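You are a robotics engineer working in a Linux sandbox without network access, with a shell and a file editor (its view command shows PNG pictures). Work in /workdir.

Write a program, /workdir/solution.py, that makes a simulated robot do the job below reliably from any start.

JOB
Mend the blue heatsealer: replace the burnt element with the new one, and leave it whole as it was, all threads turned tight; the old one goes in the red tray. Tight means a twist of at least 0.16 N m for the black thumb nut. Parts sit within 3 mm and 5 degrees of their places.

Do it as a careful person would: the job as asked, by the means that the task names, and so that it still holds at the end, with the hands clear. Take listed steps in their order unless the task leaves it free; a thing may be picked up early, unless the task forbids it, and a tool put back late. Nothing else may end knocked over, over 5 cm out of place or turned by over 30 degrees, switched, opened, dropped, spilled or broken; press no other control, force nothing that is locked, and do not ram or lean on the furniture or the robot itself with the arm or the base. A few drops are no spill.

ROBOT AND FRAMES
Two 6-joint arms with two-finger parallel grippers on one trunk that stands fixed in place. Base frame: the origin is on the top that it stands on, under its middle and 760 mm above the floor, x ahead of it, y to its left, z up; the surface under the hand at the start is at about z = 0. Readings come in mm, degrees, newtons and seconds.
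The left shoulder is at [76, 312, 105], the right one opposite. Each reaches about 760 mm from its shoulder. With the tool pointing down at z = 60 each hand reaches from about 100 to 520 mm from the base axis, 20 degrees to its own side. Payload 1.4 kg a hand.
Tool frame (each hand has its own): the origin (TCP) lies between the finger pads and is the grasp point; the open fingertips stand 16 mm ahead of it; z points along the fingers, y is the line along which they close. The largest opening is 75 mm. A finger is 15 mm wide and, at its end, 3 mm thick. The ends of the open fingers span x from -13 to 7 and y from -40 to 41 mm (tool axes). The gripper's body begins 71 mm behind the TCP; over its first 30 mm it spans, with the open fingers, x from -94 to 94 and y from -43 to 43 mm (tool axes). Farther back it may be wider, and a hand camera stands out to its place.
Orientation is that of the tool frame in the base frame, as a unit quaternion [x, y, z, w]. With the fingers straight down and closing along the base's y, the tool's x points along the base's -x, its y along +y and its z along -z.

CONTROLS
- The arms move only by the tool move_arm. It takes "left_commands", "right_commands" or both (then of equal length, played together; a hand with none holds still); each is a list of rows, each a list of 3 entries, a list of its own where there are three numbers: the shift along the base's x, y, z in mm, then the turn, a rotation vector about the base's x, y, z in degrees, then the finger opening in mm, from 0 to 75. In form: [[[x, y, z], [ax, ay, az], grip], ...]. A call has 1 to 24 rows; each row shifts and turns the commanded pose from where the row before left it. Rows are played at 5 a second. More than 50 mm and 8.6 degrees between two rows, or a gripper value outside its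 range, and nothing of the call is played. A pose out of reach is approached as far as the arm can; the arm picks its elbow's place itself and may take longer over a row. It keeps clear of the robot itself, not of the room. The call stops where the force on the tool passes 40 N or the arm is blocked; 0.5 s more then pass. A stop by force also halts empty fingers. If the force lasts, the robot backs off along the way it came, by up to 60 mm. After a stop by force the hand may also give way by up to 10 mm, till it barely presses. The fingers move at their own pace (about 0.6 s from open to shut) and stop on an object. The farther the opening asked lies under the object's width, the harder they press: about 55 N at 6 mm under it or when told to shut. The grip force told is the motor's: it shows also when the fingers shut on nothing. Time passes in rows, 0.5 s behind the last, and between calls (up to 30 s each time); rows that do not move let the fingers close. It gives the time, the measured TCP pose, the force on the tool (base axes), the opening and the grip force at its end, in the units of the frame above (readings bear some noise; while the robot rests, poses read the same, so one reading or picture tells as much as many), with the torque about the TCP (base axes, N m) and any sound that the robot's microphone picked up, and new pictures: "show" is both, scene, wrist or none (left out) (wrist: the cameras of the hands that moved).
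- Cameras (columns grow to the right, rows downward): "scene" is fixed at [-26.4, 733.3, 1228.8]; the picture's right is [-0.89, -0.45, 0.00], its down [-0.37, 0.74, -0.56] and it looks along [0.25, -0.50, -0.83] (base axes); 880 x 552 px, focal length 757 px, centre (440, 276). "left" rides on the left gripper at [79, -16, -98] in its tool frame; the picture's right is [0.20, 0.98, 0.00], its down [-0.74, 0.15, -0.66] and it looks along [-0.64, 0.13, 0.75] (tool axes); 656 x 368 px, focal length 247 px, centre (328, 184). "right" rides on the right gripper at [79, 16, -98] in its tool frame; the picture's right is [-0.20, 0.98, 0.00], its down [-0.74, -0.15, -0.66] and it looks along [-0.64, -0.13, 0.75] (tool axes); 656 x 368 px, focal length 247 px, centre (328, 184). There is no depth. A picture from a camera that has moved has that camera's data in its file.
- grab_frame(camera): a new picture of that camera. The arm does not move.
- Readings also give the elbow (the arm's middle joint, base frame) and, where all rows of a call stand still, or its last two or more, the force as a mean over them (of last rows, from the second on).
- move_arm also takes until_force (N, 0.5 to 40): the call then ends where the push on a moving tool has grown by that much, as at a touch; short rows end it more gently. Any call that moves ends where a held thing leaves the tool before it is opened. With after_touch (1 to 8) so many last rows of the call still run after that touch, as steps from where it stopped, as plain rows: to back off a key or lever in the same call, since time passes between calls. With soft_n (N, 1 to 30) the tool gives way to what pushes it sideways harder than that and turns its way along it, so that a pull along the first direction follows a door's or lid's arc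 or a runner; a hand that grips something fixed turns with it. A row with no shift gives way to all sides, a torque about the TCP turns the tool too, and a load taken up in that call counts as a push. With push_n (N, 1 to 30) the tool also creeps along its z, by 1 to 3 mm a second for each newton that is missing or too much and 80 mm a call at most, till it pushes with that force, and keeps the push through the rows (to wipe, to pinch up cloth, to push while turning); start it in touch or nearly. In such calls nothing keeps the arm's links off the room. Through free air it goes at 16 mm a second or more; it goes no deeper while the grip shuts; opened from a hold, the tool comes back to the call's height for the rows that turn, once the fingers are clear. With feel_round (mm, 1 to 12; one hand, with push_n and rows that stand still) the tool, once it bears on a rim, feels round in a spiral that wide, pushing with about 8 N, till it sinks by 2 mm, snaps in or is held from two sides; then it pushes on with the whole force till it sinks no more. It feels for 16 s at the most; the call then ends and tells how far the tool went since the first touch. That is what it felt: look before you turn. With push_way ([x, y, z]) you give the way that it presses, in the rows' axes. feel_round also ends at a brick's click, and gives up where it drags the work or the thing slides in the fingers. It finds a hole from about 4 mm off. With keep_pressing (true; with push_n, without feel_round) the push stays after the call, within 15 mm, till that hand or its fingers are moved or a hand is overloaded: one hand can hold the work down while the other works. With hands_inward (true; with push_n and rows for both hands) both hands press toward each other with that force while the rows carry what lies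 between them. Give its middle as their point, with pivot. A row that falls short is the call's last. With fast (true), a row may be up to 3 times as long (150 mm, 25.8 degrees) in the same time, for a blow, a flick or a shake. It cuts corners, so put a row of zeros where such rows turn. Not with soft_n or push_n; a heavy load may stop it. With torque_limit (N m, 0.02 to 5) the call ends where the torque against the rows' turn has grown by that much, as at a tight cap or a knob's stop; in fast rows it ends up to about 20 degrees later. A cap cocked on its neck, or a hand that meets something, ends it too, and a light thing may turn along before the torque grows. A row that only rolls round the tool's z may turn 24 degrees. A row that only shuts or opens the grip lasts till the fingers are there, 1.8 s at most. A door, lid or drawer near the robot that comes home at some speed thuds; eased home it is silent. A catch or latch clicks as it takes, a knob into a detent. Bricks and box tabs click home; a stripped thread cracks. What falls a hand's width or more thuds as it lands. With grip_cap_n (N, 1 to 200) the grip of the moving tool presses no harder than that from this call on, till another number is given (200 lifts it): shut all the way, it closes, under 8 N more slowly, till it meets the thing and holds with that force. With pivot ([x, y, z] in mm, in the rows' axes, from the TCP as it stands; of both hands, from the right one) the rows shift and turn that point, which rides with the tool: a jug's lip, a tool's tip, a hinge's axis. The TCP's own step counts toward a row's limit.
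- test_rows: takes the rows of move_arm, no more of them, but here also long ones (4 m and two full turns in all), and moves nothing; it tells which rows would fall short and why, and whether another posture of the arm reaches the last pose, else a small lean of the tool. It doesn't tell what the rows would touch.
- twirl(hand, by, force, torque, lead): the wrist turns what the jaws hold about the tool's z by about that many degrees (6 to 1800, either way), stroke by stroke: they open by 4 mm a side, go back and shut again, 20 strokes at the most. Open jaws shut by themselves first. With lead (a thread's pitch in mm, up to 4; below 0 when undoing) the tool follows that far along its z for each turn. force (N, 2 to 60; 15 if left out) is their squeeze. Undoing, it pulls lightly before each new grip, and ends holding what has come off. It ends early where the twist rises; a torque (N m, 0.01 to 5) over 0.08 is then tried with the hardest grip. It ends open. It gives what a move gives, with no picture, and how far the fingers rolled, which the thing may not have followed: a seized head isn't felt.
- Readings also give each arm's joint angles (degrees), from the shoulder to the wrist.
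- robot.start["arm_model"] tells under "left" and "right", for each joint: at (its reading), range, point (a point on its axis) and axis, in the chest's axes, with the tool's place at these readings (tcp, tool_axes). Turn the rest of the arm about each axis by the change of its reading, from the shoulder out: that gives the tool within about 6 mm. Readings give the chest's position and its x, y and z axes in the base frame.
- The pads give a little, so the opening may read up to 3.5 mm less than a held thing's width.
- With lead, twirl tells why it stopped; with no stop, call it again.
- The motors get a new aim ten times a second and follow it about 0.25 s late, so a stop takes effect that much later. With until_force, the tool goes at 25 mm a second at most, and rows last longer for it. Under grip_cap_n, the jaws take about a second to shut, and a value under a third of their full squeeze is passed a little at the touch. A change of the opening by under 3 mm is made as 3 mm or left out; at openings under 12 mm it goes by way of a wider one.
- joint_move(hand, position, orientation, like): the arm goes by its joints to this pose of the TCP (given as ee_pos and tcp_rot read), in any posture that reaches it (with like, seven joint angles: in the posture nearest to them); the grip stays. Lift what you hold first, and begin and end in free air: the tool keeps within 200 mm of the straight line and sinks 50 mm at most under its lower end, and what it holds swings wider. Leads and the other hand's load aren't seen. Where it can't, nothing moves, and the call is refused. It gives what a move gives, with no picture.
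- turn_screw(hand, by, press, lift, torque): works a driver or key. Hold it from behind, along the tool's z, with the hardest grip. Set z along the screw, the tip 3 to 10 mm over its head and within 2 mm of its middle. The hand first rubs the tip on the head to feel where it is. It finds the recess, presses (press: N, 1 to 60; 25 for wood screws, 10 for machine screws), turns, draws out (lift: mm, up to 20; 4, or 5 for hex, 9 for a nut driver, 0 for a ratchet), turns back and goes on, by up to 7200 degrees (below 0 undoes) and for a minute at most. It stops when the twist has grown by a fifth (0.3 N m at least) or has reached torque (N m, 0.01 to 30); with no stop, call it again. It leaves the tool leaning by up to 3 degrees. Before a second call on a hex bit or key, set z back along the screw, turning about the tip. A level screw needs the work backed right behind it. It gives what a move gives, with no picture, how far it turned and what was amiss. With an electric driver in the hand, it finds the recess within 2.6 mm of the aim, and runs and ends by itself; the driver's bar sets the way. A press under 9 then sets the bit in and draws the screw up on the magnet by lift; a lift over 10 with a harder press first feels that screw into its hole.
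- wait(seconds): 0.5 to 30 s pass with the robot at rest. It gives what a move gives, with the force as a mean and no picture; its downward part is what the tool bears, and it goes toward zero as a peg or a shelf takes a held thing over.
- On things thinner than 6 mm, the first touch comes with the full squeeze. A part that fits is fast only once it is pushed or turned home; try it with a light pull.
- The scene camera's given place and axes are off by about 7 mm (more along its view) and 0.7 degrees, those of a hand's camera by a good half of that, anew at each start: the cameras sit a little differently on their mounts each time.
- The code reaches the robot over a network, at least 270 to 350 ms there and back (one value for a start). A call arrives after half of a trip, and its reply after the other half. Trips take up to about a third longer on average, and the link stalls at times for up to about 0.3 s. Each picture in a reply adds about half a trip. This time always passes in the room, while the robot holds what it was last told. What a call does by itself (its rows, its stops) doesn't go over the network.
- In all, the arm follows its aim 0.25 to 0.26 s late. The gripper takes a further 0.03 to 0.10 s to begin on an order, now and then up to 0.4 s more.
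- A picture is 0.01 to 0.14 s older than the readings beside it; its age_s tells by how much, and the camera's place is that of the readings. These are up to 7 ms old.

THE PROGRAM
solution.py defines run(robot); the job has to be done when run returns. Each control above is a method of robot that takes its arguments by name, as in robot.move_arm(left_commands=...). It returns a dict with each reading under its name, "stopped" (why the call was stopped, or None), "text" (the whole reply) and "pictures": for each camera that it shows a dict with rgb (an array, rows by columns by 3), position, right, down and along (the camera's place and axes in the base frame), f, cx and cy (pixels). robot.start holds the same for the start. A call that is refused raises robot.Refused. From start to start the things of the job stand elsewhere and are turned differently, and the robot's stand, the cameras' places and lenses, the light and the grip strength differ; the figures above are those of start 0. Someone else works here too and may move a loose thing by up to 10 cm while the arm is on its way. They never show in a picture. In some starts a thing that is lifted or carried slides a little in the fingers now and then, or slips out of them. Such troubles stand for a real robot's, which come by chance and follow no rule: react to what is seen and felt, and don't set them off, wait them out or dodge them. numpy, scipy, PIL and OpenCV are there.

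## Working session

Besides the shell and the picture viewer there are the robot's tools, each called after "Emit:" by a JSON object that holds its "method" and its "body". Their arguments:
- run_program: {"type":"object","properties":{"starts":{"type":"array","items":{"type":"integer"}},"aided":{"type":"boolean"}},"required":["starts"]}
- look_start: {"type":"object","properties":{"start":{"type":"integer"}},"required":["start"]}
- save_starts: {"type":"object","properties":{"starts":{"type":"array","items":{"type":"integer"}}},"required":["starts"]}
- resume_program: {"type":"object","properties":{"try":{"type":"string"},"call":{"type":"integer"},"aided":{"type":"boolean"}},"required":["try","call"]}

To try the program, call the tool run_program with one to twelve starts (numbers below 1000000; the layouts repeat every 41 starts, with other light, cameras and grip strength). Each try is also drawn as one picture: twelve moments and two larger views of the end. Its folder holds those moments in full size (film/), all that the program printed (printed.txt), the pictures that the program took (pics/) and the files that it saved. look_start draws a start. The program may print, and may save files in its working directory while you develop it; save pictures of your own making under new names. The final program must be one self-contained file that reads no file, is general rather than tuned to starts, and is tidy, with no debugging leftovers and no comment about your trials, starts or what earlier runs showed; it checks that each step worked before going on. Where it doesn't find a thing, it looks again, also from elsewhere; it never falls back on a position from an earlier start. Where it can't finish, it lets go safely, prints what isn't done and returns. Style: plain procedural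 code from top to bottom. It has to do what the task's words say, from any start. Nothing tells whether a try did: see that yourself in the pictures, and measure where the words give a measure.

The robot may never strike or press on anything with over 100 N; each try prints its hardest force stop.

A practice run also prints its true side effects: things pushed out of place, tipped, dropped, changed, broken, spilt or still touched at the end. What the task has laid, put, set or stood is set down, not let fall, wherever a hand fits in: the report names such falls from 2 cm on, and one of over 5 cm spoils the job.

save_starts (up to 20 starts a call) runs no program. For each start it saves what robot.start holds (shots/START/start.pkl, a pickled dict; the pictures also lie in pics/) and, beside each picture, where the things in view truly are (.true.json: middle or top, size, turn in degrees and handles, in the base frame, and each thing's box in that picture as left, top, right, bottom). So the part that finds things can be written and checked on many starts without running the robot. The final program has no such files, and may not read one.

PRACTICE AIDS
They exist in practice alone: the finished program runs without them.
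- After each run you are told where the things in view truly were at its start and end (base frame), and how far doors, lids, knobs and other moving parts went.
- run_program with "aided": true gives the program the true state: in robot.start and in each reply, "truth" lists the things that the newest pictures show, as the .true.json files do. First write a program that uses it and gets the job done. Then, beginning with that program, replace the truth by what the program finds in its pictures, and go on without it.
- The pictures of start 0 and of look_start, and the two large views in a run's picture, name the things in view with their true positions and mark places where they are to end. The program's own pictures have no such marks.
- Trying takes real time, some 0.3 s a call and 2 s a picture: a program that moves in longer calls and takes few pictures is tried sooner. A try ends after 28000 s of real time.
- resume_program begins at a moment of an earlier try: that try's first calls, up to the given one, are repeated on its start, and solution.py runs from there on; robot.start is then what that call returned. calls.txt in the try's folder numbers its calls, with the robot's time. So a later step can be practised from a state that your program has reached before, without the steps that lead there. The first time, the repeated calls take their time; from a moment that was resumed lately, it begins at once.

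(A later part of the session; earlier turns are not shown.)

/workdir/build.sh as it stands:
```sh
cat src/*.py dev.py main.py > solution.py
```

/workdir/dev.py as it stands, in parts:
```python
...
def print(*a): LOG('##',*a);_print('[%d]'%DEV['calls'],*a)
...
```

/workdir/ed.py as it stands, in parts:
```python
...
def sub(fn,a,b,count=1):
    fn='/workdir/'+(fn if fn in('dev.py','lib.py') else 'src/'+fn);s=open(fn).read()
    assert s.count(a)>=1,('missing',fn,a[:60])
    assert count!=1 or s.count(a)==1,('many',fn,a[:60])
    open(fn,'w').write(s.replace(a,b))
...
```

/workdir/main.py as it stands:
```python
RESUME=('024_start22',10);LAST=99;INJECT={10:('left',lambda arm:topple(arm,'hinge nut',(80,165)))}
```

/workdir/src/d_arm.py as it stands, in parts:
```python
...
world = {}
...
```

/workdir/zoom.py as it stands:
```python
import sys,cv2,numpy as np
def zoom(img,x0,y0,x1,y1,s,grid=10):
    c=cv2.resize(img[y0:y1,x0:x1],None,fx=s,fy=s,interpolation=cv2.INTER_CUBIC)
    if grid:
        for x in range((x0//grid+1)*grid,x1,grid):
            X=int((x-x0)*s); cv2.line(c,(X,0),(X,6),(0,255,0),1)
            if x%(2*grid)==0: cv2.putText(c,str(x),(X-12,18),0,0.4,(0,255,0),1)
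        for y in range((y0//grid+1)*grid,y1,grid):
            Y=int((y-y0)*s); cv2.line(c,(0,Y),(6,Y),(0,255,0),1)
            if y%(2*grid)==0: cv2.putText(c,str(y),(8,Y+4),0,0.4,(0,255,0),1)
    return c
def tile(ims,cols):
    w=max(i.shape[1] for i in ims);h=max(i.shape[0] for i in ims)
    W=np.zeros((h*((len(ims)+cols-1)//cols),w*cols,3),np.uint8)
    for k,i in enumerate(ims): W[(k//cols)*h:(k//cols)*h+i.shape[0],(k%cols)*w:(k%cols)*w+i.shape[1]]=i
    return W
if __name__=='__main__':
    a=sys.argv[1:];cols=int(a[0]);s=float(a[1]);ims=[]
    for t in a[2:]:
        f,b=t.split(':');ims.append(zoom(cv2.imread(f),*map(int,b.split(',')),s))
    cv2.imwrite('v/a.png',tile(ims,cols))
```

```bash
cd /workdir; cat src/g_nut.py src/h_job.py
```

```text
# ---------------------------------------------------------------- turning the nuts

NUT_PITCH, NUT_OPEN, NUT_SHUT = 10.0, 34.0, 14.0
THREAD_LEAD, THREAD_TURNS, TIGHT_READING = 0.8, 6.0, 0.34


def nut_hand(base, heading):
    """The hand's pose round a nut whose underside is at base."""
    return hand_pose(base + EZ * GRIPS["end nut"][1], heading, NUT_PITCH)


def stroke_span(arm, base):
    """The widest span of headings through which the hand can turn a nut, up to half a turn."""
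    headings = bearing(arm, base) + np.arange(-110, 111, 10)
    spans, run = [], []
    for heading in headings:
        roomy = usable(arm, [raised(nut_hand(base, heading), up) for up in (5, 32)], NUT_OPEN, SEATS, (3, 11))
        run = run + [heading] if roomy else []
        spans += [(run[-19:][0], heading)] if run else []
    low, high = max(spans, key=lambda span: span[1] - span[0] - abs(sum(span) / 2 - headings[11]) / 100, default=(0, 0))
    if high - low < 40:
        raise Trouble("the %s hand has no room to turn the nut" % arm["hand"])
    return low, high


def swing(arm, base, start, end, grip, step=20.0, hop=0.0, **options):
    """Set the grip, then swing the hand about the nut's axis from one heading to the other."""
    headings = np.linspace(start, end, int(np.ceil(abs(end - start) / step)) + 1)[1:-1]
    fast = step > 8
    if fast:
        headings = np.r_[headings, end - np.sign(end - start) * min(5, abs(end - start) / 2)]
    tools = [nut_hand(base + hop * EZ, heading) for heading in headings] + [nut_hand(base, end)]
    commands = lead(arm, [arm["q"]] + [reach(arm, T) for T in tools], arm["command"], 45, 25 if fast else 8.2)
    return send(arm, [arm["command"]] * int(grip != arm["grip"]) + commands, grip, fast=fast, **options)


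def go_round_nut(arm, name, clockwise):
    """Bring the open fingers round a nut on its stud, ready for a stroke. Gives the span of the strokes."""
    base = seat_of(name)[:3, 3]
    low, high = stroke_span(arm, base)
    headings = [(low + high) / 2] + ([low, high] if clockwise else [high, low])
    above = base + 27 * EZ
    travel(arm, nut_hand(above + 15 * EZ, headings[0]), grip=NUT_OPEN)
    if not confirm(sight(arm), name) or not seated(name):
        raise Trouble("the %s is not on its stud" % name)
    for start, end in zip(headings, headings[1:]):
        swing(arm, above, start, end, NUT_OPEN, 12)
        sight(arm)
    go(arm, nut_hand(base + EZ * THREAD_LEAD * world["turns"].get(name, 0), headings[-1]), pace=12)
    sight(arm)
    if name in world["fitted"]:
        world["fitted"].remove(name)
    return low, high


def grip_nut(arm, name, base, heading):
    settle(arm, nut_hand(base, heading), 1.6, 1.5)
    note(name, flat(*base))


def check_nut_grip(arm, name):
    if abs(arm["opening"] - GRIPS[name][0]) > 3:
        raise Trouble("the fingers lost the %s" % name)


def undo_nut(arm, name):
    """Unscrew a nut until a light pull lifts it, and hold it above its stud."""
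    low, high = go_round_nut(arm, name, clockwise=False)
    for _ in range(int(10 * 360 / (high - low))):
        turns = world["turns"].get(name, 0)
        base = seat_of(name)[:3, 3] + EZ * THREAD_LEAD * min(turns, THREAD_TURNS)
        grip_nut(arm, name, base, low)
        swing(arm, base, low, high, NUT_SHUT)
        check_nut_grip(arm, name)
        world["turns"][name] = turns = turns + (high - low) / 360
        if turns > THREAD_TURNS:
            before = true_pose(arm)[2, 3]
            go(arm, raised(nut_hand(base, high), 6.5), free=False)
            if true_pose(arm)[2, 3] > before + 3:
                world["turns"][name] = THREAD_TURNS
                hold(arm, name, inv(nut_hand(ORIGIN, 0)))
                go(arm, raised(nut_hand(base, high), 18), pace=8)
                return sight(arm)
            go(arm, nut_hand(base, high), free=False)
        swing(arm, base + 0.5 * EZ, high, low, NUT_OPEN, hop=5)
    raise Trouble("the %s does not come off" % name)


def do_up_nut(arm, name):
    """Screw a nut down in long strokes until it resists, then in short steps until it is tight."""
    low, high = go_round_nut(arm, name, clockwise=True)
    seat, heading, turned, careful, torques = seat_of(name)[:3, 3], high, 0.0, 0, [0.0]
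    while np.mean(torques[-2:]) < TIGHT_READING:
        if turned > THREAD_TURNS + 3:
            world["jammed"].add(name)
            raise Trouble("the %s does not get tight" % name)
        turns = world["turns"][name]
        base = seat + EZ * THREAD_LEAD * turns
        if heading < low + 4:
            swing(arm, base + 0.5 * EZ, heading, high, NUT_OPEN, hop=5)
            heading, torques = high, [0.0]
        if arm["grip"] == NUT_OPEN:
            grip_nut(arm, name, base, heading)
        base = base - EZ * (3 if turned < 1.5 else 1)
        if careful:
            end = heading - 4
            swing(arm, base, heading, end, NUT_SHUT, 4)
            torques.append(abs(arm["torque"][2]))
            careful = max(careful - 1, int(torques[-1] > 0.13))
        elif swing(arm, base, heading, low, NUT_SHUT, 20 if turns > 1 else 7, torque_limit=0.2)["stopped"]:
            end, careful = heading + wrap(yaw_of(true_pose(arm)) + 180 - heading), 8
        else:
            end, careful = low, 8 * int(abs(arm["torque"][2]) > 0.15)
        check_nut_grip(arm, name)
        turned, world["turns"][name] = turned + (heading - end) / 360, max(turns - (heading - end) / 360, 0)
        heading = end
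    swing(arm, seat, heading, heading + 3, NUT_SHUT, 4)
    set_grip(arm, NUT_OPEN)
    go(arm, nut_hand(seat + 27 * EZ, heading + 3), pace=12)
    view = sight(arm)
    note(name, flat(*seat + 2 * EZ))
    if not check_part(view, name, 1.5) or abs(world["poses"][name][2, 3] - seat[2]) > 2.2:
        world["jammed"].add(name)
        raise Trouble("the %s has stuck before it was down" % name)
    note(name, flat(*seat))
    world["fitted"].append(name)
    return np.mean(torques[-2:])


# ---------------------------------------------------------------- the job

def get_bearings(arm):
    """Find how the camera sits on the hand, and learn the arm's error from several views of the sealer."""
    seen, side = 0, 1 if arm["hand"] == "right" else -1
    for turn, x in ((0, -40), (-35, 0), (35, -60), (0, 60), (-60, -100), (60, 0)):
        if seen < 3 and go_to_see(arm, apply(world["poses"]["sealer"], [side * x, 0, DECK]), side * turn):
            if not arm["seen"]:
                mount, share = fit_mount(arm["hand"], snapshot(arm), arm["opening"])
                if share < 0.55:
                    continue
                arm["mount"] = mount
            seen += sight(arm)["sealer"]
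    if seen < 2:
        raise Trouble("the %s hand does not see the sealer" % arm["hand"])


def find_sealer(arm):
    picture = world["robot"].start["pictures"]["scene"]
    axes = Rotation.from_matrix(np.array([picture["right"], picture["down"], picture["along"]]).T)
    middle = np.array([380.0, 0, 0])
    T = search_sealer(make_view(picture, pose(picture["position"], axes.as_matrix())), middle, 280)
    for heading in (35, 55, 15, 75):
        if T is None:
            go(arm, raised(true_pose(arm), 190 - true_pose(arm)[2, 3]))
            go(arm, hand_pose((260, -200, 210), heading, 22))
            T = search_sealer(look(arm), middle, 280)
    if T is None:
        raise Trouble("the sealer is nowhere to be seen")
    place_sealer(T)


def survey(arm, _):
    if "sealer" not in world["poses"]:
        find_sealer(arm)
    get_bearings(arm)
    for name in ("new element", "tray"):
        if name not in world["poses"]:
            world["near"][name] = flat(*arm["foot"][:2] + (260, 130))
            find(arm, name)
    T = world["poses"]["new element"]
    if T[2, 3] > REST_TOP / 2:
        world["fixtures"].append(("rest", flat(*T[:2, 3], 0, yaw_of(T)), box(100, 13, 0, REST_TOP)))


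def lift_off(arm, name):
    """Take a part from the sealer, or from wherever it has got to."""
    if name in NUTS and name in world["poses"] and seated(name):
        return undo_nut(arm, name)
    grip = approach(arm, name)
    if name in NUTS and seated(name):
        return undo_nut(arm, name)
    take(arm, name, grip)


def take_off(arm, name):
    if not arm["seen"]:
        get_bearings(arm)
    if name not in world["poses"]:
        approach(arm, name)
    T = world["poses"][name]
    if T[2, 3] > 4 or tilt_of(T) > 5 or free_round(name, T) < 15:
        lift_off(arm, name)
        set_down(arm, parking_place)


def in_tray(name):
    ends = apply(inv(world["poses"]["tray"]) @ world["poses"][name], SHAPES[name]["skin"])
    return (np.abs(ends[:, :2]) < (122, 39)).all() and ends[:, 2].max() < 22


def discard(arm, name):
    if "tray" not in world["poses"]:
        find(arm, "tray")
    lift_off(arm, name)
    set_down(arm, place_in_tray)
    search_part(sight(arm), "tray", 50)
    if not in_tray(name):
        raise Trouble("the %s is not in the tray" % name)


def put_on(arm, name):
    seat = seat_of(name)
    if name in NUTS:
        seat = flat(*seat[:3, 3], np.mean(stroke_span(arm, seat[:3, 3])))
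    if name == "cover":
        element = inv(seat) @ world["poses"]["new element"]
        seat = seat @ flat(0, element[1, 3], 0, yaw_of(element))
    grip = approach(arm, name, seat)
    if not seated(name):
        take(arm, name, grip)
        if not can_fit(arm, name, seat, inv(arm["hold"])):
            raise Trouble("the %s has to be gripped anew" % name)
        carry(arm, raised(seat, ENTRIES[name][1] + 6))
        ease_in(arm, seat)
        release(arm)
        if not seated(name):
            raise Trouble("the %s does not sit right" % name)
    if name not in NUTS:
        T = world["poses"][name]
        note(name, flat(*T[:2, 3], seat[2, 3], yaw_of(T)))
        world["fitted"].append(name)


def screw_on(arm, name):
    if name in world["jammed"]:
        take_off(arm, name)
        world["jammed"].remove(name)
    put_on(arm, name)
    print("the %s is tight at a reading of %.2f N m" % (name, do_up_nut(arm, name)))


def let_go(arm):
    """Lower the held part on to whatever is under it and open the fingers."""
    name = arm["held"]
    for _ in range(3):
        room = room_at(apply(world["poses"][name], SHAPES[name]["skin"]), [name]).min()
        go(arm, raised(true_pose(arm), -max(room, 0)), pace=4, free=False)
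    world["fallen"].add(name)
    release(arm)


def withdraw(arm):
    """Set down what the hand holds, open it and lift it clear."""
    if arm["held"]:
        try:
            return set_down(arm, parking_place)
        except Trouble as trouble:
            print("trouble:", trouble)
    if arm["held"]:
        let_go(arm)
    elif room_at(true_pose(arm)[None, :3, 3])[0] < 45:
        set_grip(arm, max(min(arm["opening"] + 10, 75), arm["grip"]))
        rise(arm, 30)


def rest(arm, _=None):
    heading = 55 if arm["hand"] == "left" else -25
    travel(arm, hand_pose(arm["foot"] * (1, 1, 0) + rot(EZ * heading) @ (260, 0, 150), heading, 10))


def persist(step, arm, name):
    """Do a step, and begin it anew when it goes wrong. Tells whether it was done."""
    for attempt in range(8):
        try:
            if attempt:
                withdraw(world["arms"][world["busy"] or arm["hand"]])
            if world["busy"] not in (None, arm["hand"]):
                rest(world["arms"][world["busy"]])
            world["busy"] = arm["hand"]
            step(arm, name)
            arm["barred"].clear()
            return True
        except (Trouble, world["robot"].Refused) as trouble:
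            print("trouble:", trouble)
    return False


STEPS = (("find the sealer, the new element and the tray", survey, "right", None),
         ("take the end nut off", take_off, "right", "end nut"),
         ("take the hinge nut off", take_off, "left", "hinge nut"),
         ("take the frame off", take_off, "right", "frame"),
         ("take the cover off", take_off, "right", "cover"),
         ("put the burnt element in the tray", discard, "right", "burnt element"),
         ("fit the new element", put_on, "right", "new element"),
         ("fit the cover", put_on, "right", "cover"),
         ("fit the frame", put_on, "right", "frame"),
         ("screw the end nut on", screw_on, "right", "end nut"),
         ("screw the hinge nut on", screw_on, "left", "hinge nut"),
         ("take the hands away", rest, "left", None))


def run(robot):
    set_up(robot)
    for index, (_, step, hand, name) in enumerate(STEPS):
        if not persist(step, world["arms"][hand], name):
            print("not done:", "; ".join(words for words, *_ in STEPS[index:]))
            return
    print("the sealer is mended")
```

```bash
cd /workdir; cat ed.py; cat st.sh; python - <<'E'
from ed import *
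sub('src/h_job.py','''STEPS = ((''','''def give_up(arm):
    for step in (withdraw, withdraw, rest):
        try:
            step(arm)
        except (Trouble, world["robot"].Refused) as trouble:
            print("trouble:", trouble)


STEPS = ((''')
sub('src/h_job.py','''            print("not done:",''','''            give_up(world["arms"][world["busy"]])
            print("not done:",''')
E
echo 'RESUME=None;LAST=99;INJECT={}' > main.py; sh build.sh; python -c "import solution"; tail -30 src/h_job.py
```

```text
import re
def sub(fn,a,b,count=1):
    fn='/workdir/'+(fn if fn in('dev.py','lib.py') else 'src/'+fn);s=open(fn).read()
    assert s.count(a)>=1,('missing',fn,a[:60])
    assert count!=1 or s.count(a)==1,('many',fn,a[:60])
    open(fn,'w').write(s.replace(a,b))
def setf(fn,name,text):
    """replace top-level function"""
    fn='/workdir/src/'+fn;s=open(fn).read()
    m=re.search(r'^def %s\(.*?(?=^\S|\Z)'%name,s[:],re.S|re.M) if False else None
    i=s.index('\ndef %s('%name)+1
    m=re.search(r'\n\n\n(?=\S)|\n*\Z',s[i:]);j=i+m.start()
    open(fn,'w').write(s[:i]+text.strip('\n')+s[j:] if text else s[:i]+s[i+m.end():])
for r in runs/$1_*; do echo "$r: $(grep -E '=====|  sink |trouble' $r/log.txt | sed -E 's/^\[[0-9]+\|[0-9]+\] +//; s/===== (fit the new |fit the |screw the )/\n   /; s/=====.*//; s/sink \(([-0-9.]+), ([-0-9.]+)\) (T|F)[a-z]+ \{([0-9]+) calls\}/\3\4/; s/## trouble:/!!/; s/\{[0-9]+s cpu\}//' | tr '\n' ' ' | sed 's/  */ /g')"; done
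            world["busy"] = arm["hand"]
            step(arm, name)
            arm["barred"].clear()
            return True
        except (Trouble, world["robot"].Refused) as trouble:
            print("trouble:", trouble)
    return False


STEPS = (("find the sealer, the new element and the tray", survey, "right", None),
         ("take the end nut off", take_off, "right", "end nut"),
         ("take the hinge nut off", take_off, "left", "hinge nut"),
         ("take the frame off", take_off, "right", "frame"),
         ("take the cover off", take_off, "right", "cover"),
         ("put the burnt element in the tray", discard, "right", "burnt element"),
         ("fit the new element", put_on, "right", "new element"),
         ("fit the cover", put_on, "right", "cover"),
         ("fit the frame", put_on, "right", "frame"),
         ("screw the end nut on", screw_on, "right", "end nut"),
         ("screw the hinge nut on", screw_on, "left", "hinge nut"),
         ("take the hands away", rest, "left", None))


def run(robot):
    set_up(robot)
    for index, (_, step, hand, name) in enumerate(STEPS):
        if not persist(step, world["arms"][hand], name):
            print("not done:", "; ".join(words for words, *_ in STEPS[index:]))
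            return
    print("the sealer is mended")Traceback (most recent call last):
  File "<stdin>", line 2, in <module>
  File "/workdir/ed.py", line 3, in sub
    fn='/workdir/'+(fn if fn in('dev.py','lib.py') else 'src/'+fn);s=open(fn).read()
                                                                     ~~~~^^^^
FileNotFoundError: [Errno 2] No such file or directory: '/workdir/src/src/h_job.py'
```

```bash
cd /workdir; python - <<'E'
from ed import *
sub('h_job.py','''STEPS = ((''','''def give_up(arm):
    for step in (withdraw, withdraw, rest):
        try:
            step(arm)
        except (Trouble, world["robot"].Refused) as trouble:
            print("trouble:", trouble)


STEPS = ((''')
sub('h_job.py','''            print("not done:",''','''            give_up(world["arms"][world["busy"]])
            print("not done:",''')
E
sh build.sh; python -c "import solution"; grep -n "give_up" solution.py
```

```text
1800:def give_up(arm):
1826:            give_up(world["arms"][world["busy"]])
```

Emit:
{"method": "run_program", "body": {"starts": [12,13,15,17,19,20,21,23,24,25,26,28], "aided": true}}

```text
start 12: the program ran to its end; ended at 1097 s after 576 calls; force stops 0; side effects: none; picture: runs/033_start12/film.png
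truly, at the start (base frame, mm): element middle [260.0, -130.0, 18.0], turned -90.0 degrees; brown element cover middle [400.0, 38.0, 65.0], turned -90.0 degrees; clamp frame middle [400.0, 38.0, 68.0], turned -90.0 degrees; black thumb nut middle [400.0, 152.0, 73.0], turned -90.0 degrees; black thumb nut middle [400.0, -76.0, 73.0], turned -90.0 degrees; burnt element middle [400.0, 38.0, 64.0], turned -90.0 degrees; scrap tray top [440.0, -270.0, 4.0], turned 0.0 degrees; red tray middle [440.0, -270.0, 11.0], turned 0.0 degrees; blue heatsealer middle [394.0, 154.0, 167.0], turned -90.0 degrees; filled white mailer middle [427.0, 841.0, 23.0], turned 90.0 degrees; leaflet middle [695.0, 24.0, 133.0], turned -96.0 degrees
truly, at the end (base frame, mm): element middle [400.0, 37.0, 64.0], turned -90.0 degrees; brown element cover middle [400.0, 39.0, 65.0], turned -90.0 degrees; clamp frame middle [400.0, 38.0, 68.0], turned -90.0 degrees; black thumb nut middle [400.0, 152.0, 73.0], turned -67.0 degrees; black thumb nut middle [399.0, -76.0, 73.0], turned -48.0 degrees; burnt element middle [441.0, -269.0, 8.0], turned 179.0 degrees; scrap tray top [440.0, -268.0, 4.0], turned 0.0 degrees; red tray middle [440.0, -268.0, 11.0], turned 0.0 degrees; filled white mailer middle [427.0, 841.0, 23.0], turned 90.0 degrees
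[479] the end nut is tight at a reading of 0.36 N m
[574] the hinge nut is tight at a reading of 0.36 N m
[576] ALL DONE

start 13: the program ran to its end; ended at 1164 s after 630 calls; force stops 0; side effects: none; picture: runs/033_start13/film.png
truly, at the start (base frame, mm): element middle [210.0, -130.0, 18.0], turned -90.0 degrees; brown element cover middle [350.0, 38.0, 65.0], turned -90.0 degrees; clamp frame middle [350.0, 38.0, 68.0], turned -90.0 degrees; black thumb nut middle [350.0, 152.0, 73.0], turned -90.0 degrees; black thumb nut middle [350.0, -76.0, 73.0], turned -90.0 degrees; burnt element middle [350.0, 38.0, 64.0], turned -90.0 degrees; scrap tray top [390.0, -270.0, 4.0], turned 0.0 degrees; blue heatsealer middle [344.0, 154.0, 167.0], turned -90.0 degrees; red tray middle [390.0, -270.0, 11.0], turned 0.0 degrees; leaflet middle [687.0, -6.0, 133.0], turned -100.0 degrees; bead basin middle [726.0, 406.0, 36.0], turned -84.0 degrees; bag of mixed beads middle [726.0, 406.0, 20.0], turned 90.0 degrees; bag of mixed beads middle [737.0, 424.0, 55.0], turned 140.0 degrees
truly, at the end (base frame, mm): element middle [350.0, 38.0, 64.0], turned -90.0 degrees; brown element cover middle [349.0, 39.0, 65.0], turned -90.0 degrees; clamp frame middle [350.0, 38.0, 68.0], turned -90.0 degrees; black thumb nut middle [350.0, 152.0, 73.0], turned -80.0 degrees; burnt element middle [389.0, -271.0, 8.0], turned 180.0 degrees; scrap tray top [390.0, -270.0, 4.0], turned 0.0 degrees; red tray middle [390.0, -270.0, 11.0], turned 0.0 degrees; filled white mailer middle [377.0, 841.0, 23.0], turned 90.0 degrees; blue heatsealer middle [344.0, 153.0, 167.0], turned -90.0 degrees
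[516] the end nut is tight at a reading of 0.35 N m
[628] the hinge nut is tight at a reading of 0.39 N m
[630] ALL DONE

start 15: the program ran to its end; ended at 1071 s after 571 calls; force stops 0; side effects: none; picture: runs/033_start15/film.png
truly, at the start (base frame, mm): element middle [260.0, -130.0, 18.0], turned -90.0 degrees; brown element cover middle [400.0, 38.0, 65.0], turned -90.0 degrees; clamp frame middle [400.0, 38.0, 68.0], turned -90.0 degrees; black thumb nut middle [400.0, 152.0, 73.0], turned -90.0 degrees; black thumb nut middle [400.0, -76.0, 73.0], turned -90.0 degrees; burnt element middle [400.0, 38.0, 64.0], turned -90.0 degrees; scrap tray top [440.0, -270.0, 4.0], turned 0.0 degrees; red tray middle [440.0, -270.0, 11.0], turned 0.0 degrees; blue heatsealer middle [394.0, 154.0, 167.0], turned -90.0 degrees; leaflet middle [687.0, 15.0, 133.0], turned -87.0 degrees; filled white mailer middle [427.0, 841.0, 23.0], turned 90.0 degrees
truly, at the end (base frame, mm): element middle [401.0, 38.0, 64.0], turned -90.0 degrees; brown element cover middle [401.0, 38.0, 65.0], turned -90.0 degrees; clamp frame middle [400.0, 38.0, 68.0], turned -90.0 degrees; black thumb nut middle [400.0, 152.0, 73.0], turned -63.0 degrees; black thumb nut middle [400.0, -76.0, 73.0], turned -56.0 degrees; burnt element middle [442.0, -270.0, 8.0], turned -180.0 degrees; scrap tray top [440.0, -270.0, 4.0], turned 0.0 degrees; red tray middle [440.0, -270.0, 11.0], turned 0.0 degrees; filled white mailer middle [427.0, 841.0, 23.0], turned 90.0 degrees; blue heatsealer middle [394.0, 153.0, 167.0], turned -90.0 degrees
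[475] the end nut is tight at a reading of 0.39 N m
[569] the hinge nut is tight at a reading of 0.36 N m
[571] ALL DONE

start 17: the program ran to its end; ended at 1204 s after 642 calls; force stops 0; side effects: none; picture: runs/033_start17/film.png
truly, at the start (base frame, mm): element middle [260.0, -130.0, 18.0], turned -90.0 degrees; brown element cover middle [400.0, 38.0, 65.0], turned -90.0 degrees; clamp frame middle [400.0, 38.0, 68.0], turned -90.0 degrees; black thumb nut middle [400.0, 152.0, 73.0], turned -90.0 degrees; black thumb nut middle [400.0, -76.0, 73.0], turned -90.0 degrees; burnt element middle [400.0, 38.0, 64.0], turned -90.0 degrees; scrap tray top [440.0, -270.0, 4.0], turned 0.0 degrees; red tray middle [440.0, -270.0, 11.0], turned 0.0 degrees; blue heatsealer middle [394.0, 154.0, 167.0], turned -90.0 degrees; leaflet middle [729.0, -45.0, 133.0], turned -91.0 degrees; filled white mailer middle [427.0, 841.0, 23.0], turned 90.0 degrees
truly, at the end (base frame, mm): element middle [400.0, 38.0, 64.0], turned -90.0 degrees; brown element cover middle [400.0, 38.0, 65.0], turned -90.0 degrees; clamp frame middle [401.0, 38.0, 68.0], turned -90.0 degrees; black thumb nut middle [400.0, 152.0, 73.0], turned -137.0 degrees; black thumb nut middle [401.0, -76.0, 73.0], turned -49.0 degrees; burnt element middle [441.0, -271.0, 8.0], turned 180.0 degrees; scrap tray top [440.0, -270.0, 4.0], turned 0.0 degrees; red tray middle [440.0, -270.0, 11.0], turned 0.0 degrees; filled white mailer middle [427.0, 841.0, 23.0], turned 90.0 degrees; blue heatsealer middle [394.0, 153.0, 167.0], turned -90.0 degrees
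[66] trouble: the end nut slipped out of the fingers
[162] trouble: the frame slipped out of the fingers
[517] the end nut is tight at a reading of 0.37 N m
[641] the hinge nut is tight at a reading of 0.38 N m
[642] ALL DONE

start 19: the program ran to its end; ended at 1264 s after 694 calls; force stops 0; side effects: none; picture: runs/033_start19/film.png
truly, at the start (base frame, mm): element middle [260.0, -130.0, 18.0], turned -90.0 degrees; brown element cover middle [400.0, 38.0, 65.0], turned -90.0 degrees; clamp frame middle [400.0, 38.0, 68.0], turned -90.0 degrees; black thumb nut middle [400.0, 152.0, 73.0], turned -90.0 degrees; black thumb nut middle [400.0, -76.0, 73.0], turned -90.0 degrees; burnt element middle [400.0, 38.0, 64.0], turned -90.0 degrees; scrap tray top [440.0, -270.0, 4.0], turned 0.0 degrees; red tray middle [440.0, -270.0, 11.0], turned 0.0 degrees; blue heatsealer middle [394.0, 154.0, 167.0], turned -90.0 degrees; leaflet middle [719.0, -68.0, 133.0], turned -93.0 degrees; filled white mailer middle [427.0, 841.0, 23.0], turned 90.0 degrees
truly, at the end (base frame, mm): element middle [401.0, 39.0, 64.0], turned -90.0 degrees; brown element cover middle [401.0, 38.0, 65.0], turned -90.0 degrees; clamp frame middle [400.0, 37.0, 68.0], turned -90.0 degrees; black thumb nut middle [400.0, 152.0, 73.0], turned -144.0 degrees; black thumb nut middle [400.0, -76.0, 73.0], turned -39.0 degrees; burnt element middle [441.0, -271.0, 8.0], turned 180.0 degrees; scrap tray top [440.0, -270.0, 4.0], turned 0.0 degrees; red tray middle [440.0, -270.0, 11.0], turned 0.0 degrees; filled white mailer middle [427.0, 841.0, 23.0], turned 90.0 degrees; blue heatsealer middle [394.0, 154.0, 167.0], turned -90.0 degrees
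[566] the end nut is tight at a reading of 0.34 N m
[692] the hinge nut is tight at a reading of 0.41 N m
[694] ALL DONE

start 20: the program ran to its end; ended at 1120 s after 605 calls; force stops 0; side effects: none; picture: runs/033_start20/film.png
truly, at the start (base frame, mm): element middle [260.0, -130.0, 18.0], turned -90.0 degrees; brown element cover middle [400.0, 38.0, 65.0], turned -90.0 degrees; clamp frame middle [400.0, 38.0, 68.0], turned -90.0 degrees; black thumb nut middle [400.0, 152.0, 73.0], turned -90.0 degrees; black thumb nut middle [400.0, -76.0, 73.0], turned -90.0 degrees; burnt element middle [400.0, 38.0, 64.0], turned -90.0 degrees; scrap tray top [440.0, -270.0, 4.0], turned 0.0 degrees; red tray middle [440.0, -270.0, 11.0], turned 0.0 degrees; blue heatsealer middle [394.0, 154.0, 167.0], turned -90.0 degrees; leaflet middle [728.0, -58.0, 133.0], turned -93.0 degrees; filled white mailer middle [427.0, 841.0, 23.0], turned 90.0 degrees
truly, at the end (base frame, mm): element middle [400.0, 37.0, 64.0], turned -90.0 degrees; brown element cover middle [399.0, 38.0, 65.0], turned -90.0 degrees; clamp frame middle [400.0, 37.0, 68.0], turned -90.0 degrees; black thumb nut middle [400.0, 152.0, 73.0], turned -147.0 degrees; black thumb nut middle [400.0, -76.0, 73.0], turned -61.0 degrees; burnt element middle [442.0, -269.0, 8.0], turned 180.0 degrees; scrap tray top [440.0, -270.0, 4.0], turned 0.0 degrees; red tray middle [440.0, -270.0, 11.0], turned 0.0 degrees; filled white mailer middle [427.0, 841.0, 23.0], turned 90.0 degrees; blue heatsealer middle [394.0, 153.0, 167.0], turned -90.0 degrees
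[493] the end nut is tight at a reading of 0.36 N m
[603] the hinge nut is tight at a reading of 0.39 N m
[605] ALL DONE

start 21: the program ran to its end; ended at 1139 s after 635 calls; force stops 0; side effects: none; picture: runs/033_start21/film.png
truly, at the start (base frame, mm): element middle [260.0, -130.0, 18.0], turned -90.0 degrees; brown element cover middle [400.0, 38.0, 65.0], turned -90.0 degrees; clamp frame middle [400.0, 38.0, 68.0], turned -90.0 degrees; black thumb nut middle [400.0, 152.0, 73.0], turned -90.0 degrees; black thumb nut middle [400.0, -76.0, 73.0], turned -90.0 degrees; burnt element middle [400.0, 38.0, 64.0], turned -90.0 degrees; scrap tray top [440.0, -270.0, 4.0], turned 0.0 degrees; red tray middle [440.0, -270.0, 11.0], turned 0.0 degrees; blue heatsealer middle [394.0, 154.0, 167.0], turned -90.0 degrees; leaflet middle [627.0, 9.0, 133.0], turned -87.0 degrees; filled white mailer middle [427.0, 841.0, 23.0], turned 90.0 degrees
truly, at the end (base frame, mm): element middle [400.0, 39.0, 64.0], turned -90.0 degrees; brown element cover middle [400.0, 38.0, 65.0], turned -90.0 degrees; clamp frame middle [399.0, 38.0, 68.0], turned -90.0 degrees; black thumb nut middle [400.0, 152.0, 73.0], turned -63.0 degrees; black thumb nut middle [400.0, -76.0, 73.0], turned -42.0 degrees; burnt element middle [438.0, -270.0, 8.0], turned 180.0 degrees; scrap tray top [440.0, -270.0, 4.0], turned 0.0 degrees; red tray middle [440.0, -270.0, 11.0], turned 0.0 degrees; filled white mailer middle [427.0, 841.0, 23.0], turned 90.0 degrees; blue heatsealer middle [394.0, 153.0, 167.0], turned -90.0 degrees
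[516] the end nut is tight at a reading of 0.34 N m
[633] the hinge nut is tight at a reading of 0.36 N m
[635] ALL DONE

start 23: the program ran to its end; ended at 1120 s after 613 calls; force stops 0; side effects: none; picture: runs/033_start23/film.png
truly, at the start (base frame, mm): element middle [260.0, -130.0, 18.0], turned -90.0 degrees; brown element cover middle [400.0, 38.0, 65.0], turned -90.0 degrees; clamp frame middle [400.0, 38.0, 68.0], turned -90.0 degrees; black thumb nut middle [400.0, 152.0, 73.0], turned -90.0 degrees; black thumb nut middle [400.0, -76.0, 73.0], turned -90.0 degrees; scrap tray top [440.0, -270.0, 4.0], turned 0.0 degrees; red tray middle [440.0, -270.0, 11.0], turned 0.0 degrees; blue heatsealer middle [394.0, 154.0, 167.0], turned -90.0 degrees; leaflet middle [657.0, 18.0, 133.0], turned -80.0 degrees; filled white mailer middle [427.0, 841.0, 23.0], turned 90.0 degrees
truly, at the end (base frame, mm): element middle [400.0, 37.0, 64.0], turned -90.0 degrees; brown element cover middle [400.0, 38.0, 65.0], turned -90.0 degrees; clamp frame middle [400.0, 38.0, 68.0], turned -90.0 degrees; black thumb nut middle [400.0, 152.0, 73.0], turned -141.0 degrees; black thumb nut middle [400.0, -76.0, 73.0], turned -150.0 degrees; burnt element middle [439.0, -271.0, 8.0], turned 180.0 degrees; scrap tray top [440.0, -270.0, 4.0], turned 0.0 degrees; red tray middle [440.0, -270.0, 11.0], turned 0.0 degrees; filled white mailer middle [427.0, 841.0, 23.0], turned 90.0 degrees
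[502] the end nut is tight at a reading of 0.36 N m
[611] the hinge nut is tight at a reading of 0.35 N m
[613] ALL DONE

start 24: the program ran to its end; ended at 1191 s after 698 calls; force stops 0; side effects: none; picture: runs/033_start24/film.png
truly, at the start (base frame, mm): element middle [260.0, -80.0, 18.0], turned -90.0 degrees; brown element cover middle [400.0, 88.0, 65.0], turned -90.0 degrees; clamp frame middle [400.0, 88.0, 68.0], turned -90.0 degrees; black thumb nut middle [400.0, 202.0, 73.0], turned -90.0 degrees; black thumb nut middle [400.0, -26.0, 73.0], turned -90.0 degrees; burnt element middle [400.0, 88.0, 64.0], turned -90.0 degrees; scrap tray top [440.0, -220.0, 4.0], turned 0.0 degrees; blue heatsealer middle [394.0, 204.0, 167.0], turned -90.0 degrees; red tray middle [440.0, -220.0, 11.0], turned 0.0 degrees; leaflet middle [649.0, 60.0, 133.0], turned -97.0 degrees
truly, at the end (base frame, mm): element middle [401.0, 88.0, 64.0], turned -90.0 degrees; brown element cover middle [401.0, 88.0, 65.0], turned -90.0 degrees; clamp frame middle [400.0, 87.0, 68.0], turned -90.0 degrees; black thumb nut middle [400.0, 202.0, 73.0], turned -79.0 degrees; black thumb nut middle [401.0, -26.0, 73.0], turned -141.0 degrees; burnt element middle [442.0, -220.0, 8.0], turned 180.0 degrees; scrap tray top [440.0, -220.0, 4.0], turned 0.0 degrees; red tray middle [440.0, -220.0, 11.0], turned 0.0 degrees; blue heatsealer middle [394.0, 203.0, 167.0], turned -90.0 degrees; filled white mailer middle [427.0, 891.0, 23.0], turned 90.0 degrees
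[538] the end nut is tight at a reading of 0.39 N m
[696] the hinge nut is tight at a reading of 0.40 N m
[698] ALL DONE

start 25: the program ran to its end; ended at 0 s after 0 calls; force stops 0; side effects: none; picture: runs/033_start25/film.png
truly, at the start (base frame, mm): element middle [260.0, -80.0, 18.0], turned -90.0 degrees; brown element cover middle [400.0, 88.0, 65.0], turned -90.0 degrees; clamp frame middle [400.0, 88.0, 68.0], turned -90.0 degrees; black thumb nut middle [400.0, 202.0, 73.0], turned -90.0 degrees; black thumb nut middle [400.0, -26.0, 73.0], turned -90.0 degrees; burnt element middle [400.0, 88.0, 64.0], turned -90.0 degrees; scrap tray top [440.0, -220.0, 4.0], turned 0.0 degrees; blue heatsealer middle [394.0, 204.0, 167.0], turned -90.0 degrees; red tray middle [440.0, -220.0, 11.0], turned 0.0 degrees; leaflet middle [723.0, 34.0, 133.0], turned -86.0 degrees
truly, at the end (base frame, mm): element middle [260.0, -80.0, 18.0], turned -90.0 degrees; brown element cover middle [400.0, 88.0, 65.0], turned -90.0 degrees; clamp frame middle [400.0, 88.0, 68.0], turned -90.0 degrees; black thumb nut middle [400.0, 202.0, 73.0], turned -90.0 degrees; black thumb nut middle [400.0, -26.0, 73.0], turned -90.0 degrees; burnt element middle [400.0, 88.0, 64.0], turned -90.0 degrees; scrap tray top [440.0, -220.0, 4.0], turned 0.0 degrees; blue heatsealer middle [394.0, 204.0, 167.0], turned -90.0 degrees; red tray middle [440.0, -220.0, 11.0], turned 0.0 degrees; leaflet middle [723.0, 34.0, 133.0], turned -86.0 degrees
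[0] trouble: the right hand cannot reach where it has to
[0] trouble: the right hand cannot reach where it has to
[0] trouble: the right hand cannot reach where it has to
[0] trouble: the right hand cannot reach where it has to
[0] trouble: the right hand cannot reach where it has to
[0] trouble: the right hand cannot reach where it has to
[0] trouble: the right hand cannot reach where it has to
[0] trouble: the right hand cannot reach where it has to
[0] NOT DONE 0

start 26: the program ran to its end; ended at 0 s after 0 calls; force stops 0; side effects: none; picture: runs/033_start26/film.png
truly, at the start (base frame, mm): element middle [260.0, -130.0, 18.0], turned -90.0 degrees; brown element cover middle [400.0, 38.0, 65.0], turned -90.0 degrees; clamp frame middle [400.0, 38.0, 68.0], turned -90.0 degrees; black thumb nut middle [400.0, -76.0, 73.0], turned -90.0 degrees; scrap tray top [440.0, -270.0, 4.0], turned 0.0 degrees; red tray middle [440.0, -270.0, 11.0], turned 0.0 degrees; blue heatsealer middle [394.0, 154.0, 167.0], turned -90.0 degrees; leaflet middle [659.0, 20.0, 133.0], turned -96.0 degrees; filled white mailer middle [427.0, 841.0, 23.0], turned 90.0 degrees
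truly, at the end (base frame, mm): element middle [260.0, -130.0, 18.0], turned -90.0 degrees; brown element cover middle [400.0, 38.0, 65.0], turned -90.0 degrees; clamp frame middle [400.0, 38.0, 68.0], turned -90.0 degrees; black thumb nut middle [400.0, -76.0, 73.0], turned -90.0 degrees; scrap tray top [440.0, -270.0, 4.0], turned 0.0 degrees; red tray middle [440.0, -270.0, 11.0], turned 0.0 degrees; blue heatsealer middle [394.0, 154.0, 167.0], turned -90.0 degrees; leaflet middle [659.0, 20.0, 133.0], turned -96.0 degrees; filled white mailer middle [427.0, 841.0, 23.0], turned 90.0 degrees
[0] trouble: the right hand cannot reach where it has to
[0] trouble: the right hand cannot reach where it has to
[0] trouble: the right hand cannot reach where it has to
[0] trouble: the right hand cannot reach where it has to
[0] trouble: the right hand cannot reach where it has to
[0] trouble: the right hand cannot reach where it has to
[0] trouble: the right hand cannot reach where it has to
[0] trouble: the right hand cannot reach where it has to
[0] NOT DONE 0

start 28: the program ran to its end; ended at 1217 s after 661 calls; force stops 0; side effects: none; picture: runs/033_start28/film.png
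truly, at the start (base frame, mm): element middle [260.0, -130.0, 18.0], turned -90.0 degrees; brown element cover middle [400.0, 38.0, 65.0], turned -90.0 degrees; clamp frame middle [400.0, 38.0, 68.0], turned -90.0 degrees; black thumb nut middle [400.0, 152.0, 73.0], turned -90.0 degrees; black thumb nut middle [400.0, -76.0, 73.0], turned -90.0 degrees; burnt element middle [400.0, 38.0, 64.0], turned -90.0 degrees; scrap tray top [440.0, -270.0, 4.0], turned 0.0 degrees; red tray middle [440.0, -270.0, 11.0], turned 0.0 degrees; blue heatsealer middle [394.0, 154.0, 167.0], turned -90.0 degrees; leaflet middle [664.0, 5.0, 133.0], turned -90.0 degrees; filled white mailer middle [427.0, 841.0, 23.0], turned 90.0 degrees
truly, at the end (base frame, mm): element middle [401.0, 38.0, 64.0], turned -90.0 degrees; brown element cover middle [401.0, 38.0, 65.0], turned -90.0 degrees; clamp frame middle [400.0, 38.0, 68.0], turned -90.0 degrees; black thumb nut middle [400.0, 152.0, 73.0], turned -62.0 degrees; black thumb nut middle [401.0, -76.0, 73.0], turned -53.0 degrees; burnt element middle [440.0, -272.0, 8.0], turned 180.0 degrees; scrap tray top [440.0, -270.0, 4.0], turned 0.0 degrees; red tray middle [440.0, -270.0, 11.0], turned 0.0 degrees; filled white mailer middle [427.0, 841.0, 23.0], turned 90.0 degrees; blue heatsealer middle [394.0, 153.0, 167.0], turned -90.0 degrees
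[545] the end nut is tight at a reading of 0.35 N m
[659] the hinge nut is tight at a reading of 0.35 N m
[661] ALL DONE
```

```bash
cd /workdir; head -20 runs/033_start25/log.txt; head -5 runs/033_start26/log.txt; ls runs/033_start25 runs/033_start25/pics; ls shots | head -50; cat lib.py
```

```text
[0|0] == checkpoint 0 call 0 look 0
[0|0] ===== find the sealer, the new element and the tray
[0|0]   search_sealer None
[0|0] ## trouble: the right hand cannot reach where it has to
[0|0]   search_sealer None
[0|0] ## trouble: the right hand cannot reach where it has to
[0|0]   search_sealer None
[0|0] ## trouble: the right hand cannot reach where it has to
[0|0]   search_sealer None
[0|0] ## trouble: the right hand cannot reach where it has to
[0|0]   search_sealer None
[0|0] ## trouble: the right hand cannot reach where it has to
[0|0]   search_sealer None
[0|0] ## trouble: the right hand cannot reach where it has to
[0|0]   search_sealer None
[0|0] ## trouble: the right hand cannot reach where it has to
[0|0]   search_sealer None
[0|0] ## trouble: the right hand cannot reach where it has to
[0|0] ## NOT DONE 0
[0|0] == checkpoint end call 0 look 0
[0|0] == checkpoint 0 call 0 look 0
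[0|0] ===== find the sealer, the new element and the tray
[0|0]   search_sealer None
[0|0] ## trouble: the right hand cannot reach where it has to
[0|0]   search_sealer None
runs/033_start25:
ck_0.pkl
ck_end.pkl
film
film.png
joints.txt
log.txt
pics
printed.txt
solution.py

runs/033_start25/pics:
000_left.json
000_left.png
000_right.json
000_right.png
000_scene.json
000_scene.png
0
1
10
11
12
13
14
15
16
17
18
19
2
20
21
22
23
24
25
26
27
28
29
3
30
31
32
33
34
35
36
37
38
39
4
5
6
7
8
9
import glob,pickle,json,os,sys
for _f in sorted(glob.glob('/workdir/src/*.py')): exec(compile(open(_f).read(),_f,'exec'))
np.set_printoptions(suppress=True, precision=2, linewidth=170)
from zoom import zoom,tile
def start(n): return pickle.load(open('/workdir/shots/%d/start.pkl'%n,'rb'))
def true_things(n): return json.load(open(glob.glob('/workdir/shots/%d/pics/*scene.true.json'%n)[0]))['things']
def sealer_of(n):
    c=[t for t in true_things(n) if t['name']=='blue heatsealer'][0]['centre'];return flat(c[0]+6,c[1]-116,0,90)
def cam_pose(p): return pose(p['position'],Rotation.from_matrix(np.array([p['right'],p['down'],p['along']]).T).as_matrix())
def load_look(fn):
    d=pickle.load(open(fn,'rb'));rgb=cv2.imdecode(d['png'],1)
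    v=make_view(dict(rgb=rgb,f=d['f'],cx=328,cy=184),d['pose']);v['mask']=finger_mask(d['hand'],v,d['mount'],d['opening']);v['d']=d
    return v
def wire(img,view,T,lo,hi,s=1,col=(0,255,0),off=(0,0)):
    import itertools
    C=np.array(list(itertools.product(*zip(lo,hi))),float)
    for i in range(8):
        for j in range(i):
            if bin(i^j).count('1')==1:
                P=apply(T,np.linspace(C[i],C[j],12));ok=(P-view['pose'][:3,3])@view['pose'][:3,2]>10
                u=((project(view,P[ok])+.5-off)*s*8).astype(np.int32)
                if len(u)>1: cv2.polylines(img,[u],False,col,1,cv2.LINE_AA,3)
def dots(img,view,items,others=(),s=1,off=(0,0)):
    for k,it in enumerate(items):
        P,n,_=visible_edges(view,[it],[i for i in items if i is not it]+list(others))
        for p in project(view,P): cv2.circle(img,tuple(((p+.5-off)*s).astype(int)),1,[(0,255,0),(0,0,255),(255,255,0),(255,0,255)][k%4],-1)
def big(view,s,box=None):
    im=view['rgb'][...,::-1]
    if box: im=im[box[1]:box[3],box[0]:box[2]]
    return cv2.resize(im,None,fx=s,fy=s,interpolation=cv2.INTER_CUBIC)
ALL=['sealer','burnt element','cover','frame','end nut','hinge nut']
def items_at(S,names=ALL): return [(SHAPES[n],S@SEATS.get(n,np.eye(4))) for n in names]
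def load_ck(run,name):
    w,d=pickle.load(open(glob.glob('/workdir/runs/%s*'%run)[0]+'/ck_%s.pkl'%name,'rb'));world.clear();world.update(w);[a.setdefault('barred',[]) for a in world['arms'].values()];return world
def at_look(run,ck,n):
    load_ck(run,ck);v=load_look(glob.glob('/workdir/runs/%s*'%run)[0]+'/looks/%03d.pkl'%n);d=v['d']
    world.update(poses=dict(d['poses']),near=dict(d['near']),fixtures=list(d['fixtures']),fallen=set(d['fallen']),fitted=list(d['fitted']))
    arm=world['arms'][d['hand']];arm.update(q=d['q'],play=d['play'],opening=d['opening'],held=d['held'],hold=d['hold']);return arm,v
def rel(T): g=inv(world['poses']['sealer'])@T;return '(%.1f %.1f %.1f|%.1f %.1f %.1f)'%(*g[:3,3],*Rotation.from_matrix(g[:3,:3]).as_euler('xyz',degrees=True))
```

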